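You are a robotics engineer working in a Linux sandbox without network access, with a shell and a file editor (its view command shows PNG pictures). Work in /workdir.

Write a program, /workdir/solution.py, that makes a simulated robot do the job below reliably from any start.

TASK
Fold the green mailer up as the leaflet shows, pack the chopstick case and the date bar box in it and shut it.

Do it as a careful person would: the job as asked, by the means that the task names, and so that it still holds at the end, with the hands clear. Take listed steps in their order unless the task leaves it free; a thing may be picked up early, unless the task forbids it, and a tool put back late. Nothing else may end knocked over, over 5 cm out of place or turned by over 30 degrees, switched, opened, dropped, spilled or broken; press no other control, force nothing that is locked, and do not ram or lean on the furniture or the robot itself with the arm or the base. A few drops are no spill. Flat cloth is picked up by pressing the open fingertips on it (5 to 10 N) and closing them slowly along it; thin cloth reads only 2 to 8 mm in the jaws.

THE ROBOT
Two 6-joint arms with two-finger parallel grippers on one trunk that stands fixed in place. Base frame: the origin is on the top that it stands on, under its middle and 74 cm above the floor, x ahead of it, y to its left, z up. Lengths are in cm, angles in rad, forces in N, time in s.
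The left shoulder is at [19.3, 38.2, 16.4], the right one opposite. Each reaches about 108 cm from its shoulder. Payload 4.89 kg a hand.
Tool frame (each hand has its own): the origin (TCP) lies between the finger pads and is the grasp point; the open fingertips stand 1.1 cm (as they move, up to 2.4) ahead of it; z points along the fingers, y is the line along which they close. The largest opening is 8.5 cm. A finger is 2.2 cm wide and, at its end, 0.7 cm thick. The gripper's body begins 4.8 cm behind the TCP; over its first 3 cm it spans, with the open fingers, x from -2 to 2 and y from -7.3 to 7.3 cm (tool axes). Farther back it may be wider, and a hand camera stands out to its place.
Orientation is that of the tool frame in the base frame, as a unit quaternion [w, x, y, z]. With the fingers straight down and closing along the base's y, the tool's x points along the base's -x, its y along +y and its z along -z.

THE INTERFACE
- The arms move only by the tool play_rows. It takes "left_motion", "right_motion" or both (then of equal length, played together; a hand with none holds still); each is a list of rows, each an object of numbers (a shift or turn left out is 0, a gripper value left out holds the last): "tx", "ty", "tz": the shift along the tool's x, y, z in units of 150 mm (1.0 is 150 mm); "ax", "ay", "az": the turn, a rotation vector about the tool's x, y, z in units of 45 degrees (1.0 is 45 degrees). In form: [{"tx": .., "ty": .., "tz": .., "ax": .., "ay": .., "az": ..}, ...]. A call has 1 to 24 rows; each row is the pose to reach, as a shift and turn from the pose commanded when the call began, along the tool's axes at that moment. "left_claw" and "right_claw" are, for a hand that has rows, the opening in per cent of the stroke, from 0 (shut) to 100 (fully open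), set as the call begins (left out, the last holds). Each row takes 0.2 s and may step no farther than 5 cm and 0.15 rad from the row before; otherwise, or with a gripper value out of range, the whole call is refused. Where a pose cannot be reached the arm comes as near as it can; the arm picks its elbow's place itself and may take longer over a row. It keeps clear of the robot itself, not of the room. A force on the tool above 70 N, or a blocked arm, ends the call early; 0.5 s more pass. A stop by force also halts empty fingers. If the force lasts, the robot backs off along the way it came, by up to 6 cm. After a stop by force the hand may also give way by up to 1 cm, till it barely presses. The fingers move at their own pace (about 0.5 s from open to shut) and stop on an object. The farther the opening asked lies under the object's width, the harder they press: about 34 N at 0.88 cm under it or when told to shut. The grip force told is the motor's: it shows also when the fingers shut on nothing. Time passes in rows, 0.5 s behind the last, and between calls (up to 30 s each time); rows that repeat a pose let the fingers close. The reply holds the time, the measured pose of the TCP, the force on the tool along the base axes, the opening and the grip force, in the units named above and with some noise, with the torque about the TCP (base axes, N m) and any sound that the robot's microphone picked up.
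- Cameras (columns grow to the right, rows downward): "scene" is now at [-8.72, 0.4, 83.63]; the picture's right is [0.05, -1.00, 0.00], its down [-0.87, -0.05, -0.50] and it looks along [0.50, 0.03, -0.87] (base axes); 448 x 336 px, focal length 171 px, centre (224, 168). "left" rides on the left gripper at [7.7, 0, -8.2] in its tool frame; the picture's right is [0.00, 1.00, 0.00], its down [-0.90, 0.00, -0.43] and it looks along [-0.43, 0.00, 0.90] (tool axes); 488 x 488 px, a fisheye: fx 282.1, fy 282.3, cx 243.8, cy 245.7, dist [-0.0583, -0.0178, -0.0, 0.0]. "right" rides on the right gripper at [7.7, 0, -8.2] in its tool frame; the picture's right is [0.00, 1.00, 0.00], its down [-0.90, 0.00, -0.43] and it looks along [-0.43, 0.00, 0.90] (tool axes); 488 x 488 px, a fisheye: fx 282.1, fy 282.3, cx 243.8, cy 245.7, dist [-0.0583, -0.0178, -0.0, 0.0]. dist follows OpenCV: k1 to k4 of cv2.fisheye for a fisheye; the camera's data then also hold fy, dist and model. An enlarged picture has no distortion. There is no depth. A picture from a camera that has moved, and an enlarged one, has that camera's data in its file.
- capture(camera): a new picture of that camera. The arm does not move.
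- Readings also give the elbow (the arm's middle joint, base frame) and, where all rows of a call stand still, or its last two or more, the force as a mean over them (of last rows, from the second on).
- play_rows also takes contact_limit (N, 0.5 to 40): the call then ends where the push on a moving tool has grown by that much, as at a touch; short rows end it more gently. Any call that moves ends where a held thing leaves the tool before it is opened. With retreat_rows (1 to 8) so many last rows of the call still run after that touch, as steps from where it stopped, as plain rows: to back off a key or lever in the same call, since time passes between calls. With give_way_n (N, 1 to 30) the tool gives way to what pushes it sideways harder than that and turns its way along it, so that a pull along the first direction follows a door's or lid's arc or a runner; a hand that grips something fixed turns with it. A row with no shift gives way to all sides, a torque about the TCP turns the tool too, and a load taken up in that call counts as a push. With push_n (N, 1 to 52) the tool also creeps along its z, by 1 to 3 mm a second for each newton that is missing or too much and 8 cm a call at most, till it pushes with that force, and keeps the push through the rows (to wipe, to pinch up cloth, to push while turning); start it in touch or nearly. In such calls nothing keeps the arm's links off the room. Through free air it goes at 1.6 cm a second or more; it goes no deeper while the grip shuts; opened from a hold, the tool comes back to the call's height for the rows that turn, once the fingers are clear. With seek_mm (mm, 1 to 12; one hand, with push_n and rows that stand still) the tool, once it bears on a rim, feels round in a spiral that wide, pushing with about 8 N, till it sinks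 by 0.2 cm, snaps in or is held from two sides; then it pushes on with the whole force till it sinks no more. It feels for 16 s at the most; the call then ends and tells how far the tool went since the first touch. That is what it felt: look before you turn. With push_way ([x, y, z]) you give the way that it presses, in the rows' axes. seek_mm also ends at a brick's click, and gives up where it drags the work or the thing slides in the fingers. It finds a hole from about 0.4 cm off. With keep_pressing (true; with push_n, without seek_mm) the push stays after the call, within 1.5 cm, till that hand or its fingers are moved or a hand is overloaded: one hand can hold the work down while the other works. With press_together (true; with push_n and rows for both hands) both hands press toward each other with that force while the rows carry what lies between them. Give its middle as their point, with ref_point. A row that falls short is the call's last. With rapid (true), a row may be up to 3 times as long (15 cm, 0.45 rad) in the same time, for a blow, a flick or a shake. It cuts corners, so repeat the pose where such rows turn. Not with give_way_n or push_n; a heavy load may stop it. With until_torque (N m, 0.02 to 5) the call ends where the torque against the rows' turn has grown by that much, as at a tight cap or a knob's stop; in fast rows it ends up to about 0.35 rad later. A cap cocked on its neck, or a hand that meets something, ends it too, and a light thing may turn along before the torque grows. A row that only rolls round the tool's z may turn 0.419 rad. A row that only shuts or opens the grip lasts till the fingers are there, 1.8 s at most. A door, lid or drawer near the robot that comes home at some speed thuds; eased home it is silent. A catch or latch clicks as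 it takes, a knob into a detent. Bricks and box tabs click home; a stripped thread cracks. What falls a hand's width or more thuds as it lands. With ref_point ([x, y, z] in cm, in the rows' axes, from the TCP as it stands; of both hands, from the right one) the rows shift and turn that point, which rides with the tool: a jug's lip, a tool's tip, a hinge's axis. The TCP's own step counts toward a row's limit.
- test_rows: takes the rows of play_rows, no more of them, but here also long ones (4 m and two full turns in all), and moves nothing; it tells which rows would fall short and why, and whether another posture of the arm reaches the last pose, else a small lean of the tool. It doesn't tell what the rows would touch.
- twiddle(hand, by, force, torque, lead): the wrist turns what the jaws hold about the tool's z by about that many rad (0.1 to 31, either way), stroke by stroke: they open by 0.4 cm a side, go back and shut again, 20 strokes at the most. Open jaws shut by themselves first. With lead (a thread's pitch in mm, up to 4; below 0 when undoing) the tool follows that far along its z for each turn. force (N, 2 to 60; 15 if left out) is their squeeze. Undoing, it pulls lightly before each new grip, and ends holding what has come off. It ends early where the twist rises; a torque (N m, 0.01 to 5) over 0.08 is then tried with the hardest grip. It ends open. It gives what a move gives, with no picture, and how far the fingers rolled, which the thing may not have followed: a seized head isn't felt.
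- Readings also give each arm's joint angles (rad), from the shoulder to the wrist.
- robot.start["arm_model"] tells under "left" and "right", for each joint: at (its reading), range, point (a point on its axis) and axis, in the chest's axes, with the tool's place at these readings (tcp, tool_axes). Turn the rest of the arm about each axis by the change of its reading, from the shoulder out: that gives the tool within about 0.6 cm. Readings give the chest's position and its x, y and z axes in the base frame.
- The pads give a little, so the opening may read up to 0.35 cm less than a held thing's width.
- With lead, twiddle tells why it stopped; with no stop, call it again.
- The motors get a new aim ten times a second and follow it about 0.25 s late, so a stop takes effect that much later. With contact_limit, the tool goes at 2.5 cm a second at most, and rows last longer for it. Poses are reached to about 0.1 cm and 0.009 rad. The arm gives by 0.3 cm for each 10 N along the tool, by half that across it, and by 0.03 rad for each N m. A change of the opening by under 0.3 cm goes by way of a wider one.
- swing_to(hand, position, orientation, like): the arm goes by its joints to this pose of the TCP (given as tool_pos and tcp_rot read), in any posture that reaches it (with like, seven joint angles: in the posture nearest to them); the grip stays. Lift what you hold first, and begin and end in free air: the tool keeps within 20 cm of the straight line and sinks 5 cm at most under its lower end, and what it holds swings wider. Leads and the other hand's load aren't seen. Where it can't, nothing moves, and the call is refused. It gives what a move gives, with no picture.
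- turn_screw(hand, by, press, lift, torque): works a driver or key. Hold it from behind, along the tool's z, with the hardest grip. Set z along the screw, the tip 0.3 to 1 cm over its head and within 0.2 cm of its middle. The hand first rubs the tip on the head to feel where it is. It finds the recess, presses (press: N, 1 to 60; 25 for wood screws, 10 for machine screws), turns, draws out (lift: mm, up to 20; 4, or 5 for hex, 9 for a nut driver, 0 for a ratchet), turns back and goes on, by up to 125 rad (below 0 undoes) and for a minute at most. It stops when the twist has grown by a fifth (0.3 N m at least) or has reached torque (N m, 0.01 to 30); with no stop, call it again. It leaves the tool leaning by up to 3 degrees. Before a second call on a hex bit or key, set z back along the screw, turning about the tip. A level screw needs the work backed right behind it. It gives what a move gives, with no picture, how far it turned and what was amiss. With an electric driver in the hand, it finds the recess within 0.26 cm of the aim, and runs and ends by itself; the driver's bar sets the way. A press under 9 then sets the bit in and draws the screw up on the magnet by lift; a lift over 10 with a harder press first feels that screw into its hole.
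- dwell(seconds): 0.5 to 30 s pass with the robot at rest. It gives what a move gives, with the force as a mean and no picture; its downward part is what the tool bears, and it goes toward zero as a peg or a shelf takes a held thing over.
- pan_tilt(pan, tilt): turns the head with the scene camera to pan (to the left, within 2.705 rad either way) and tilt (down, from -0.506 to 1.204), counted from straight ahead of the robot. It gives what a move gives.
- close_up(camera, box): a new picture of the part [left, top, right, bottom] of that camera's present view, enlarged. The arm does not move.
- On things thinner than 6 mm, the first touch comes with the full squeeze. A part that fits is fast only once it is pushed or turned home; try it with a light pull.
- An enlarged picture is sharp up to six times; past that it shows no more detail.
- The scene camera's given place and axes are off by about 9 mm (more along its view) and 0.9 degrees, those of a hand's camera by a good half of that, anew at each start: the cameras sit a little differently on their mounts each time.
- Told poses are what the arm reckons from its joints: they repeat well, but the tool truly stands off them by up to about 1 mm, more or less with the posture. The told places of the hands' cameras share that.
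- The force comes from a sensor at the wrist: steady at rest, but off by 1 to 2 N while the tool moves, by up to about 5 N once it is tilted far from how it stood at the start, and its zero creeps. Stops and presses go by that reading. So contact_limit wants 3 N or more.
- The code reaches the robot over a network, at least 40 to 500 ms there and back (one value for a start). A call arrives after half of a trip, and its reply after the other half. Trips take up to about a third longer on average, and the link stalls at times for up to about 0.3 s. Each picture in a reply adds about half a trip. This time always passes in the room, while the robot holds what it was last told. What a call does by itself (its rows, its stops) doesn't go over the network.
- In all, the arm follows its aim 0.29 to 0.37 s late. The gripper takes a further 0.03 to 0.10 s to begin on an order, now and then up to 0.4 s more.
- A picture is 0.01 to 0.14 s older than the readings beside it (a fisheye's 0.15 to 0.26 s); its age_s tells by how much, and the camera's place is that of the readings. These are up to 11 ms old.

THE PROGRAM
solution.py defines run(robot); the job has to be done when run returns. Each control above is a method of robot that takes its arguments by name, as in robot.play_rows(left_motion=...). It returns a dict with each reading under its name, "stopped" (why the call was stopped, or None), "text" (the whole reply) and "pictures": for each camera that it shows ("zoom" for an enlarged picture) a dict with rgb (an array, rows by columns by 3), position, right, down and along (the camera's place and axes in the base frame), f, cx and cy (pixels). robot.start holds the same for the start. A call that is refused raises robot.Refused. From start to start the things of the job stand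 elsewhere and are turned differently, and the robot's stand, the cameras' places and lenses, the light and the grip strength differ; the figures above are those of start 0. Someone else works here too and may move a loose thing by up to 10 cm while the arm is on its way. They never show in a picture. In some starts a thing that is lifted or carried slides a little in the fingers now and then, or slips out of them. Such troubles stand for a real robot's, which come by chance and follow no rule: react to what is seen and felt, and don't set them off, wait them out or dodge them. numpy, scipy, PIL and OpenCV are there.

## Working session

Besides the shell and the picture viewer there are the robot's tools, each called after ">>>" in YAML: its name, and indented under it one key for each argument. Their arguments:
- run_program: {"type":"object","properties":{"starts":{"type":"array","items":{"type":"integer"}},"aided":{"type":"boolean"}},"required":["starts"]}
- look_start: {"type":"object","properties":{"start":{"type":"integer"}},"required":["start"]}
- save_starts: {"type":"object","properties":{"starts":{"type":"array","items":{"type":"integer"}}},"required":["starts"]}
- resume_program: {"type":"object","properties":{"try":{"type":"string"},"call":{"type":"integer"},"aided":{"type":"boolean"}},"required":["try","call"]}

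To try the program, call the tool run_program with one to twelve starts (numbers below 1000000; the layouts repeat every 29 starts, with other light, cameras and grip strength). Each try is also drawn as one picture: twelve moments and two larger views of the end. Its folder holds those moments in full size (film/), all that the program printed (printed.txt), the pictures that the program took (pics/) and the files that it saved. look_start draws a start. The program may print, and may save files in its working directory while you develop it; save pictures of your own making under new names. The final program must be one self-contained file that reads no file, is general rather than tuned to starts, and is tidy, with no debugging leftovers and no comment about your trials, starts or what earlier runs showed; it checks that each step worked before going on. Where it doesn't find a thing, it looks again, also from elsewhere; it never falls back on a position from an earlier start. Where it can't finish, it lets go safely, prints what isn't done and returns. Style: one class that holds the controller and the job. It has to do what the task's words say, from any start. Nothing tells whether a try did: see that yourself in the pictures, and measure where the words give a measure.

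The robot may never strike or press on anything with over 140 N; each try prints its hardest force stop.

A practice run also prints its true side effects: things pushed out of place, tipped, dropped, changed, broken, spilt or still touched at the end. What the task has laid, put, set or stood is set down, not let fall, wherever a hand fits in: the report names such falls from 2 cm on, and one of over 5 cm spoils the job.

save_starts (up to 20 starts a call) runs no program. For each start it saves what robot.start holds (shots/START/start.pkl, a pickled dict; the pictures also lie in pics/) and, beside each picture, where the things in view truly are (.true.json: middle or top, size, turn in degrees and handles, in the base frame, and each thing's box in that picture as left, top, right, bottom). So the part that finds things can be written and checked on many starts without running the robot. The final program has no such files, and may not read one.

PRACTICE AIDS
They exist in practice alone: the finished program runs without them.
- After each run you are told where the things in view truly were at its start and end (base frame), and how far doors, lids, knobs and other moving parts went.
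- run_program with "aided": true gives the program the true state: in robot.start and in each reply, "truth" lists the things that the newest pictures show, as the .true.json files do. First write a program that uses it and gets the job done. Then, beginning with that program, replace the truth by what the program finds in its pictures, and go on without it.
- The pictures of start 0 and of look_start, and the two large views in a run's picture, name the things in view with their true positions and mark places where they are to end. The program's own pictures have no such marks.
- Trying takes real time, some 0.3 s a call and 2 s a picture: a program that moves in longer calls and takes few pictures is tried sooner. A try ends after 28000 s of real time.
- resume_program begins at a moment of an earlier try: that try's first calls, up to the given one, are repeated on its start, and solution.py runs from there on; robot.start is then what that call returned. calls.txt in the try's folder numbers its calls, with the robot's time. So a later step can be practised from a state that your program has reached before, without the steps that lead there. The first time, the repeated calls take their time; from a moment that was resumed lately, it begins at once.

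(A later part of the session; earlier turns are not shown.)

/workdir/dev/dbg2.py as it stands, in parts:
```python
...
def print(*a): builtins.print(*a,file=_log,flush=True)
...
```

View /workdir/tmp/m.png

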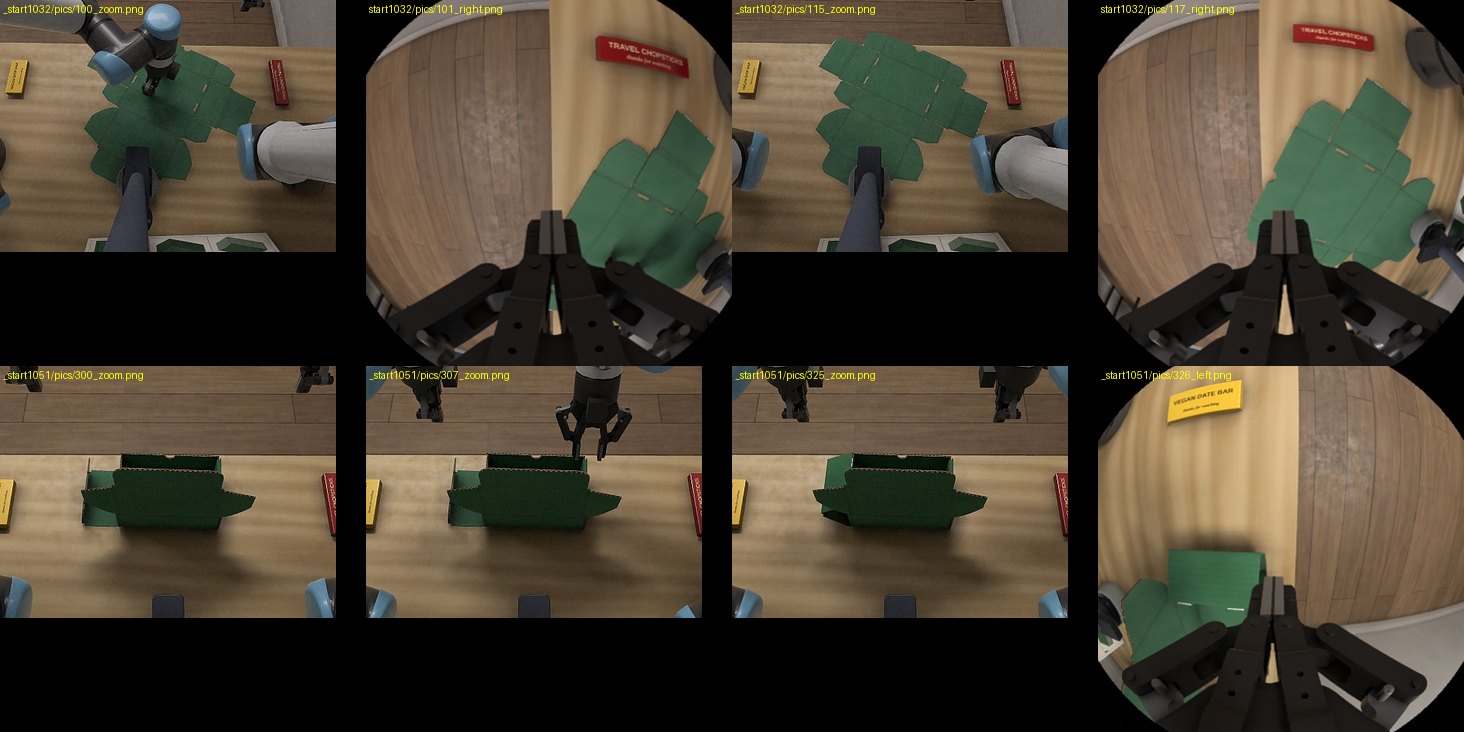

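```bash
cd /workdir && sed -n 68,112p runs/055_start1032/calls.txt | tr '\n' ';'; echo; echo; sed -n 222,292p runs/055_start1051/calls.txt | tr '\n' ';'; echo; cat dev/mk.sh; cat tmp/full.txt; cat dev/build.py
```

```text
68 97.3 s play_rows;69 99.3 s play_rows;70 99.5 s capture;71 99.8 s capture;72 100.0 s capture;73 103.1 s play_rows;74 103.3 s test_rows;75 106.7 s play_rows;76 110.2 s play_rows;77 110.3 s close_up;78 110.6 s capture;79 110.9 s capture;80 113.2 s play_rows;81 113.4 s close_up;82 116.0 s play_rows;83 118.7 s play_rows;84 118.8 s close_up;85 119.1 s capture;86 123.4 s play_rows;87 125.2 s play_rows;88 126.2 s play_rows;89 128.4 s play_rows;90 129.4 s play_rows;91 132.2 s play_rows;92 133.3 s play_rows;93 136.1 s play_rows;94 138.3 s play_rows;95 141.0 s play_rows;96 141.2 s close_up;97 141.4 s capture;98 141.7 s capture;99 143.9 s play_rows;100 145.3 s play_rows;101 147.1 s play_rows;102 147.3 s close_up;103 149.9 s play_rows;104 150.9 s play_rows;105 152.9 s play_rows;106 153.1 s close_up;107 153.4 s capture;108 157.5 s play_rows;109 159.3 s play_rows;110 160.3 s play_rows;111 161.4 s play_rows;112 164.2 s play_rows;

222 453.8 s play_rows;223 455.1 s play_rows;224 456.6 s play_rows;225 457.9 s play_rows;226 459.0 s play_rows;227 461.5 s play_rows;228 462.6 s play_rows;229 465.6 s play_rows;230 469.1 s play_rows;231 472.9 s play_rows;232 473.1 s close_up;233 473.5 s capture;234 473.9 s capture;235 478.3 s play_rows;236 478.6 s close_up;237 480.3 s play_rows;238 481.4 s play_rows;239 482.7 s play_rows;240 484.4 s play_rows;241 486.0 s play_rows;242 488.9 s play_rows;243 490.8 s play_rows;244 491.9 s play_rows;245 494.8 s play_rows;246 496.1 s play_rows;247 500.6 s play_rows;248 504.4 s dwell;249 506.5 s play_rows;250 508.0 s play_rows;251 509.8 s play_rows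;252 510.9 s play_rows;253 512.0 s play_rows;254 515.1 s play_rows;255 516.2 s play_rows;256 519.0 s play_rows;257 520.3 s play_rows;258 523.9 s play_rows;259 524.1 s close_up;260 524.5 s capture;261 524.9 s capture;262 527.5 s play_rows;263 529.0 s play_rows;264 532.3 s play_rows;265 532.6 s close_up;266 534.5 s play_rows;267 535.8 s play_rows;268 537.5 s play_rows;269 539.0 s play_rows;270 542.0 s play_rows;271 543.8 s play_rows;272 544.9 s play_rows;273 547.9 s play_rows;274 549.2 s play_rows;275 551.9 s play_rows;276 554.7 s dwell;277 556.0 s play_rows;278 557.7 s play_rows;279 559.0 s play_rows;280 561.5 s play_rows;281 564.8 s play_rows;282 565.1 s close_up;283 565.5 s capture;284 565.9 s capture;285 570.3 s play_rows;286 570.5 s close_up;287 572.2 s play_rows;288 573.5 s play_rows;289 575.2 s play_rows;290 576.8 s play_rows;291 581.5 s play_rows;292 584.0 s play_rows;
cd /workdir; python3 dev/build.py debug; date +%T
def main(b,robot): b.work()
import re,sys,ast
src=''.join(open('/workdir/dev/'+f).read() for f in ('a_head.py','b_arms.py','c_job.py'))
def final(): return re.sub(r'(?m)^ *#D .*\n','',src)
def debug(): return re.sub(r'(?m)^( *)#D ',r'\1',src)
if __name__=='__main__':
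    out=final() if sys.argv[1]=='final' else debug()+open('/workdir/dev/dbg2.py').read()+sys.stdin.read()
    ast.parse(out); open('/workdir/solution.py','w').write(out); print(len(out.splitlines()),'lines')
```

```bash
cd /workdir && cat > solution.py <<'E'
def run(robot):
    print(robot.start.get("stopped"))
    print(robot.start["text"])
E
```

```text
(no output)
```

>>> resume_program:
  try: "055_start1032"
  call: 89

```text
start 1032: the program ran to its end; ended at 128 s after 0 calls; force stops 1, the hardest at 70 N; side effects: parcel is still touched; picture: runs/056_start1032/film.png
truly, at the start (base frame, cm): green mailer middle [28.4, -8.7, 0.2], turned 64.0 degrees; chopstick case middle [18.8, -42.3, 1.0], turned 93.0 degrees; green mailer inside top [28.0, -8.5, 0.3], turned 64.0 degrees; date bar box middle [3.2, 21.0, 1.0], turned -24.0 degrees; green mailer right front ear middle [42.6, -1.3, 0.2], turned to -0.0 degrees (shut 90.0, open 0.0); green mailer right wall top middle [36.0, 7.0, 0.2], turned to 0.0 degrees (shut 90.0, open 0.0); green mailer right inner wall middle [37.5, 10.2, 0.2], turned to 0.0 degrees (shut 90.0, open 0.0); green mailer right outer wall middle [34.3, 3.7, 0.2], turned to 0.0 degrees (shut 90.0, open 0.0); green mailer front wall middle [37.1, -12.9, 0.2], turned to 0.0 degrees (shut 90.0, open 0.0); green mailer right back ear middle [25.3, 7.1, 0.2], turned to 0.0 degrees (shut 90.0, open 0.0); green mailer back wall middle [19.6, -4.4, 0.2], turned to -0.0 degrees (shut 90.0, open 0.0); green mailer left front ear middle [31.4, -24.4, 0.2], turned to -0.0 degrees (shut 90.0, open 0.0); green mailer right lid wing middle [16.0, 10.4, 0.2], turned to 0.0 degrees (shut 90.0, open 0.0)
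truly, at the end (base frame, cm): green mailer middle [28.2, -8.6, 0.2], turned 64.0 degrees; chopstick case middle [28.9, -40.0, 1.0], turned 180.0 degrees; green mailer inside top [27.8, -8.4, 0.3], turned 64.0 degrees; date bar box middle [29.1, 35.0, 1.0], turned 0.0 degrees; green mailer front wall middle [36.9, -12.9, 0.3], turned to 3.1 degrees (shut 90.0, open 0.0); green mailer back wall middle [19.4, -4.3, 0.2], turned to 0.0 degrees (shut 90.0, open 0.0); green mailer right outer wall middle [34.2, 3.7, 0.2], turned to 0.1 degrees (shut 90.0, open 0.0); green mailer right front ear middle [42.4, -1.2, 0.3], turned to 0.0 degrees (shut 90.0, open 0.0); green mailer right back ear middle [25.1, 7.2, 0.2], turned to 0.0 degrees (shut 90.0, open 0.0); green mailer right wall top middle [35.8, 7.0, 0.2], turned to -0.0 degrees (shut 90.0, open 0.0); green mailer left front ear middle [31.2, -24.4, 0.3], turned to -0.0 degrees (shut 90.0, open 0.0); green mailer left outer wall middle [22.2, -20.9, 0.2], turned to 0.0 degrees (shut 90.0, open 0.0); green mailer right inner wall middle [37.4, 10.3, 0.2], turned to -0.0 degrees (shut 90.0, open 0.0); green mailer lid middle [10.8, -0.1, 0.2], turned to 0.0 degrees (shut 90.0, open 0.0); green mailer left back ear middle [13.9, -16.0, 0.2], turned to 0.0 degrees (shut 90.0, open 0.0); green mailer right lid wing middle [15.8, 10.4, 0.2], turned to 0.0 degrees (shut 90.0, open 0.0)
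truly, parts that move: green mailer right front ear turns from 90 (shut) to 0 (open) degrees: -0 at the start, -0 to -0 on the way, 0 at the end; green mailer right wall top turns from 90 (shut) to 0 (open) degrees: 0 at the start, 0 to 0 on the way, -0 at the end; green mailer right inner wall turns from 90 (shut) to 0 (open) degrees: 0 at the start, 0 to 0 on the way, -0 at the end; green mailer right outer wall turns from 90 (shut) to 0 (open) degrees: 0 at the start, 0 to 0.1 on the way, 0.1 at the end; green mailer front wall turns from 90 (shut) to 0 (open) degrees: 0 at the start, 0 to 3.1 on the way, 3.1 at the end; green mailer right back ear turns from 90 (shut) to 0 (open) degrees: 0 at the start, 0 to 0 on the way, 0 at the end; green mailer back wall turns from 90 (shut) to 0 (open) degrees: -0 at the start, -0 to -0 on the way, 0 at the end; green mailer left front ear turns from 90 (shut) to 0 (open) degrees: -0 at the start, -0 to -0 on the way, -0 at the end
stopped in row 8 (left hand): the force on the tool passed its limit at 70 N (the readings are from after the stop); the commanded pose is now the measured one
clock: 128.4
left_tool_pos: [27.98, -4.69, 2.12]
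left_tcp_rot: [-0.004, 0.848, 0.531, 0.0]
left_contact_force: [-1.0, 0.8, 4.1]
left_ft_torque: [-0.03, -0.08, -0.01]
left_gripper_width: 6.04
left_grip_force: 0.1
left_joint angles: [0.869, 0.353, 0.0, 2.086, 2.429, 1.571, -1.154]
left_elbow: [14.9, 30.4, 56.3]
right_tool_pos: [41.69, -12.53, 4.77]
right_tcp_rot: [0.002, 0.975, -0.224, 0.003]
right_contact_force: [0.1, 0.2, -0.1]
right_ft_torque: [-0.05, 0.0, 0.0]
right_gripper_width: 0.0
right_grip_force: 15.8
right_joint angles: [0.4, 0.192, 0.0, 2.218, 2.416, 1.576, -2.29]
right_elbow: [13.19, -38.22, 58.09]
right joints allow a turn about the tool's z of: [5.236, -0.698]
chest position: [-0.01, 0.0, 16.4]
chest axes: [[1.0, -0.0001, 0.0], [0.0001, 1.0, 0.0], [0.0, 0.0, 1.0]]
head pan, tilt: [0.0, 1.148]
stops so far: 1, the hardest at 70 N
stopped in row 8 (left hand): the force on the tool passed its limit at 70 N (the readings are from after the stop); the commanded pose is now the measured one
```

>>> resume_program:
  try: "055_start1032"
  call: 88

```text
start 1032: the program ran to its end; ended at 126 s after 0 calls; force stops 0; side effects: parcel is still touched; parcel front is still touched; picture: runs/057_start1032/film.png
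truly, at the start (base frame, cm): green mailer middle [28.4, -8.7, 0.2], turned 64.0 degrees; chopstick case middle [18.8, -42.3, 1.0], turned 93.0 degrees; green mailer inside top [28.0, -8.5, 0.3], turned 64.0 degrees; date bar box middle [3.2, 21.0, 1.0], turned -24.0 degrees; green mailer right front ear middle [42.6, -1.3, 0.2], turned to -0.0 degrees (shut 90.0, open 0.0); green mailer right wall top middle [36.0, 7.0, 0.2], turned to 0.0 degrees (shut 90.0, open 0.0); green mailer right inner wall middle [37.5, 10.2, 0.2], turned to 0.0 degrees (shut 90.0, open 0.0); green mailer right outer wall middle [34.3, 3.7, 0.2], turned to 0.0 degrees (shut 90.0, open 0.0); green mailer front wall middle [37.1, -12.9, 0.2], turned to 0.0 degrees (shut 90.0, open 0.0); green mailer right back ear middle [25.3, 7.1, 0.2], turned to 0.0 degrees (shut 90.0, open 0.0); green mailer back wall middle [19.6, -4.4, 0.2], turned to -0.0 degrees (shut 90.0, open 0.0); green mailer left front ear middle [31.4, -24.4, 0.2], turned to -0.0 degrees (shut 90.0, open 0.0); green mailer right lid wing middle [16.0, 10.4, 0.2], turned to 0.0 degrees (shut 90.0, open 0.0)
truly, at the end (base frame, cm): green mailer middle [28.4, -8.7, 0.2], turned 64.0 degrees; chopstick case middle [28.9, -40.0, 1.0], turned 180.0 degrees; green mailer inside top [28.0, -8.5, 0.3], turned 64.0 degrees; date bar box middle [29.1, 35.0, 1.0], turned 0.0 degrees; green mailer front wall middle [37.1, -12.9, 0.2], turned to 0.0 degrees (shut 90.0, open 0.0); green mailer back wall middle [19.6, -4.4, 0.2], turned to 0.0 degrees (shut 90.0, open 0.0); green mailer right outer wall middle [34.3, 3.6, 0.2], turned to 0.0 degrees (shut 90.0, open 0.0); green mailer right front ear middle [42.6, -1.3, 0.2],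 turned to 0.0 degrees (shut 90.0, open 0.0); green mailer right back ear middle [25.3, 7.1, 0.2], turned to 0.0 degrees (shut 90.0, open 0.0); green mailer right wall top middle [36.0, 7.0, 0.2], turned to -0.0 degrees (shut 90.0, open 0.0); green mailer left front ear middle [31.4, -24.5, 0.2], turned to -0.0 degrees (shut 90.0, open 0.0); green mailer left outer wall middle [22.4, -21.0, 0.2], turned to 0.0 degrees (shut 90.0, open 0.0); green mailer lid middle [11.0, -0.2, 0.2], turned to -0.0 degrees (shut 90.0, open 0.0); green mailer right inner wall middle [37.5, 10.2, 0.2], turned to -0.0 degrees (shut 90.0, open 0.0); green mailer left back ear middle [14.1, -16.1, 0.2], turned to 0.0 degrees (shut 90.0, open 0.0); green mailer right lid wing middle [16.0, 10.4, 0.2], turned to 0.0 degrees (shut 90.0, open 0.0)
truly, parts that move: green mailer right front ear turns from 90 (shut) to 0 (open) degrees: -0 at the start, -0 to -0 on the way, 0 at the end; green mailer right wall top turns from 90 (shut) to 0 (open) degrees: 0 at the start, 0 to 0 on the way, -0 at the end; green mailer right inner wall turns from 90 (shut) to 0 (open) degrees: 0 at the start, 0 to 0 on the way, -0 at the end; green mailer right outer wall turns from 90 (shut) to 0 (open) degrees: 0 at the start, 0 to 0 on the way, 0 at the end; green mailer front wall turns from 90 (shut) to 0 (open) degrees: 0 at the start, 0 to 0 on the way, 0 at the end; green mailer right back ear turns from 90 (shut) to 0 (open) degrees: 0 at the start, 0 to 0 on the way, 0 at the end; green mailer back wall turns from 90 (shut) to 0 (open) degrees: -0 at the start, -0 to -0 on the way, 0 at the end; green mailer left front ear turns from 90 (shut) to 0 (open) degrees: -0 at the start, -0 to -0 on the way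, -0 at the end
None
clock: 126.2
left_tool_pos: [28.0, -4.66, 1.98]
left_tcp_rot: [-0.002, 0.847, 0.531, 0.001]
left_contact_force: [-0.8, 5.1, 22.4]
left_ft_torque: [0.14, 0.35, -0.03]
left_gripper_width: 6.36
left_grip_force: 7.6
left_joint angles: [0.869, 0.354, 0.0, 2.091, 2.442, 1.573, -1.154]
left_elbow: [15.0, 30.3, 56.3]
right_tool_pos: [42.16, -12.67, 2.42]
right_tcp_rot: [0.0, 0.975, -0.224, 0.006]
right_contact_force: [11.1, -6.1, 0.6]
right_ft_torque: [-0.1, -0.16, 0.01]
right_gripper_width: 0.0
right_grip_force: 11.3
right_joint angles: [0.394, 0.251, 0.0, 2.234, 2.494, 1.578, -2.295]
right_elbow: [15.49, -37.32, 57.59]
right joints allow a turn about the tool's z of: [5.236, -0.698]
chest position: [-0.0, 0.0, 16.4]
chest axes: [[1.0, 0.0, 0.0002], [0.0, 1.0, 0.0], [-0.0002, 0.0, 1.0]]
head pan, tilt: [0.0, 1.148]
```

>>> resume_program:
  try: "055_start1051"
  call: 252

```text
start 1051: the program ran to its end; ended at 511 s after 0 calls; force stops 1, the hardest at 70 N; side effects: parcel left side is still touched; parcel left inner is still touched; picture: runs/058_start1051/film.png
truly, at the start (base frame, cm): green mailer middle [21.1, -7.8, 0.2], turned 55.0 degrees; chopstick case middle [27.0, -36.6, 1.0], turned 98.0 degrees; green mailer inside top [20.7, -7.6, 0.3], turned 55.0 degrees; date bar box middle [1.9, 28.1, 1.0], turned 3.0 degrees
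truly, at the end (base frame, cm): green mailer middle [30.2, -0.2, 0.2], turned 88.0 degrees; chopstick case middle [29.0, -35.1, 1.0], turned 0.0 degrees; green mailer inside top [29.8, -0.1, 0.3], turned 88.0 degrees; date bar box middle [28.9, 35.0, 1.0], turned 0.0 degrees; green mailer left wall top middle [29.9, -10.1, 6.9], turned to 83.0 degrees (shut 90.0, open 0.0); green mailer right inner wall middle [30.8, 16.9, 3.5], turned to 89.6 degrees (shut 90.0, open 0.0); green mailer right wall top middle [30.9, 17.2, 0.2], turned to 11.7 degrees (shut 90.0, open 0.0); green mailer left front ear middle [33.7, -10.3, 3.7], turned to 89.6 degrees (shut 90.0, open 0.0); green mailer left inner wall middle [29.9, -9.8, 3.6], turned to 97.4 degrees (shut 90.0, open 0.0); green mailer left outer wall middle [29.9, -10.5, 3.5], turned to 90.0 degrees (shut 90.0, open 0.0); green mailer right outer wall middle [30.7, 13.5, 0.2], turned to 0.0 degrees (shut 90.0, open 0.0); green mailer right back ear middle [27.0, 10.0, 3.5], turned to 88.8 degrees (shut 90.0, open 0.0); green mailer right front ear middle [34.4, 9.6, 3.6], turned to 91.1 degrees (shut 90.0, open 0.0); green mailer front wall middle [37.0, -0.4, 3.5], turned to 84.3 degrees (shut 90.0, open 0.0); green mailer left lid wing middle [23.0, -11.6, 13.2], turned to 0.1 degrees (shut 90.0, open 0.0); green mailer back wall middle [23.7, 0.1, 3.5], turned to 88.3 degrees (shut 90.0, open 0.0)
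truly, parts that move: green mailer front wall turns from 90 (shut) to 0 (open) degrees: 0 at the start, 0 to 140 on the way, 84.3 at the end; green mailer left front ear turns from 90 (shut) to 0 (open) degrees: -0 at the start, -10.4 to 158.7 on the way, 89.6 at the end; green mailer right inner wall turns from 90 (shut) to 0 (open) degrees: 0 at the start, 0 to 154.2 on the way, 89.6 at the end; green mailer right wall top turns from 90 (shut) to 0 (open) degrees: 0 at the start, -0.1 to 25.8 on the way, 11.7 at the end; green mailer right front ear turns from 90 (shut) to 0 (open) degrees: -0 at the start, -10.4 to 159.2 on the way, 91.1 at the end; green mailer right outer wall turns from 90 (shut) to 0 (open) degrees: 0 at the start, -0.1 to 1.5 on the way, 0 at the end; green mailer right back ear turns from 90 (shut) to 0 (open) degrees: 0 at the start, 0 to 158.8 on the way, 88.8 at the end; green mailer left outer wall turns from 90 (shut) to 0 (open) degrees: 0 at the start, -0.1 to 90.4 on the way, 90 at the end
None
clock: 510.9
left_tool_pos: [30.75, 19.01, 2.35]
left_tcp_rot: [-0.001, 0.719, 0.695, -0.001]
left_contact_force: [0.1, 0.4, -0.6]
left_ft_torque: [-0.06, 0.04, 0.02]
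left_gripper_width: 0.0
left_grip_force: 26.6
left_joint angles: [0.34, -0.028, 0.0, 2.566, 2.534, 1.569, -1.264]
left_elbow: [4.72, 41.7, 58.9]
right_tool_pos: [32.12, -10.22, 6.38]
right_tcp_rot: [-0.003, 0.977, -0.018, -0.211]
right_contact_force: [-0.9, 0.8, 1.7]
right_ft_torque: [-0.06, -0.28, 0.08]
right_gripper_width: 0.96
right_grip_force: 34.0
right_joint angles: [0.433, 0.175, 0.0, 2.122, 1.915, 1.386, -2.709]
right_elbow: [12.4, -38.3, 58.3]
right joints allow a turn about the tool's z of: [5.76, -0.349]
chest position: [-0.02, 0.0, 16.4]
chest axes: [[1.0, 0.0, 0.0], [0.0, 1.0, 0.0], [0.0, 0.0, 1.0]]
head pan, tilt: [-0.002, 1.15]
stops so far: 1, the hardest at 70 N
```

>>> resume_program:
  try: "055_start1051"
  call: 251

```text
start 1051: the program ran to its end; ended at 510 s after 0 calls; force stops 1, the hardest at 70 N; side effects: parcel left side is still touched; parcel left inner is still touched; picture: runs/059_start1051/film.png
truly, at the start (base frame, cm): green mailer middle [21.1, -7.8, 0.2], turned 55.0 degrees; chopstick case middle [27.0, -36.6, 1.0], turned 98.0 degrees; green mailer inside top [20.7, -7.6, 0.3], turned 55.0 degrees; date bar box middle [1.9, 28.1, 1.0], turned 3.0 degrees
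truly, at the end (base frame, cm): green mailer middle [30.2, -0.2, 0.2], turned 88.0 degrees; chopstick case middle [29.0, -35.1, 1.0], turned 0.0 degrees; green mailer inside top [29.8, -0.1, 0.3], turned 88.0 degrees; date bar box middle [28.9, 35.0, 1.0], turned 0.0 degrees; green mailer left wall top middle [29.9, -10.1, 6.9], turned to 82.9 degrees (shut 90.0, open 0.0); green mailer right inner wall middle [30.8, 16.9, 3.5], turned to 89.6 degrees (shut 90.0, open 0.0); green mailer right wall top middle [30.9, 17.2, 0.2], turned to 11.7 degrees (shut 90.0, open 0.0); green mailer left front ear middle [33.7, -10.3, 3.6], turned to 89.7 degrees (shut 90.0, open 0.0); green mailer left inner wall middle [29.9, -9.8, 3.6], turned to 97.4 degrees (shut 90.0, open 0.0); green mailer left outer wall middle [29.9, -10.5, 3.5], turned to 90.1 degrees (shut 90.0, open 0.0); green mailer right outer wall middle [30.7, 13.5, 0.2], turned to 0.0 degrees (shut 90.0, open 0.0); green mailer right back ear middle [27.0, 10.0, 3.5], turned to 88.8 degrees (shut 90.0, open 0.0); green mailer right front ear middle [34.4, 9.6, 3.6], turned to 91.1 degrees (shut 90.0, open 0.0); green mailer front wall middle [37.0, -0.4, 3.5], turned to 84.3 degrees (shut 90.0, open 0.0); green mailer left lid wing middle [23.0, -11.6, 13.2], turned to 0.1 degrees (shut 90.0, open 0.0); green mailer back wall middle [23.7, 0.1, 3.5], turned to 88.3 degrees (shut 90.0, open 0.0)
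truly, parts that move: green mailer front wall turns from 90 (shut) to 0 (open) degrees: 0 at the start, 0 to 140 on the way, 84.3 at the end; green mailer left front ear turns from 90 (shut) to 0 (open) degrees: -0 at the start, -10.4 to 158.7 on the way, 89.7 at the end; green mailer right inner wall turns from 90 (shut) to 0 (open) degrees: 0 at the start, 0 to 154.2 on the way, 89.6 at the end; green mailer right wall top turns from 90 (shut) to 0 (open) degrees: 0 at the start, -0.1 to 25.8 on the way, 11.7 at the end; green mailer right front ear turns from 90 (shut) to 0 (open) degrees: -0 at the start, -10.4 to 159.2 on the way, 91.1 at the end; green mailer right outer wall turns from 90 (shut) to 0 (open) degrees: 0 at the start, -0.1 to 1.5 on the way, 0 at the end; green mailer right back ear turns from 90 (shut) to 0 (open) degrees: 0 at the start, 0 to 158.8 on the way, 88.8 at the end; green mailer left outer wall turns from 90 (shut) to 0 (open) degrees: 0 at the start, -0.1 to 90.4 on the way, 90.1 at the end
stopped in row 5 (left hand): the force on the tool passed its limit at 70 N (the readings are from after the stop); the commanded pose is now the measured one
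clock: 509.8
left_tool_pos: [30.76, 19.0, 2.35]
left_tcp_rot: [-0.001, 0.719, 0.695, -0.001]
left_contact_force: [0.4, 0.4, -0.4]
left_ft_torque: [-0.06, 0.06, 0.02]
left_gripper_width: 0.0
left_grip_force: 26.6
left_joint angles: [0.339, -0.028, 0.0, 2.566, 2.534, 1.569, -1.264]
left_elbow: [4.72, 41.7, 58.9]
right_tool_pos: [32.12, -10.22, 6.38]
right_tcp_rot: [-0.003, 0.977, -0.018, -0.211]
right_contact_force: [-1.4, -0.4, 4.0]
right_ft_torque: [0.03, -0.24, 0.06]
right_gripper_width: 0.96
right_grip_force: 34.0
right_joint angles: [0.433, 0.175, 0.0, 2.124, 1.915, 1.386, -2.709]
right_elbow: [12.4, -38.3, 58.3]
left joints allow a turn about the tool's z of: [1.745, -4.189]
chest position: [-0.02, 0.0, 16.4]
chest axes: [[1.0, 0.0, 0.0], [0.0, 1.0, 0.0], [0.0, 0.0, 1.0]]
head pan, tilt: [-0.002, 1.15]
stops so far: 1, the hardest at 70 N
stopped in row 5 (left hand): the force on the tool passed its limit at 70 N (the readings are from after the stop); the commanded pose is now the measured one
```

```bash
cd /workdir && cp tmp/final_055.py solution.py
```

```text
(no output)
```

```bash
cd /workdir && cmp solution.py tmp/final_055.py && echo same
```

```text
same
```

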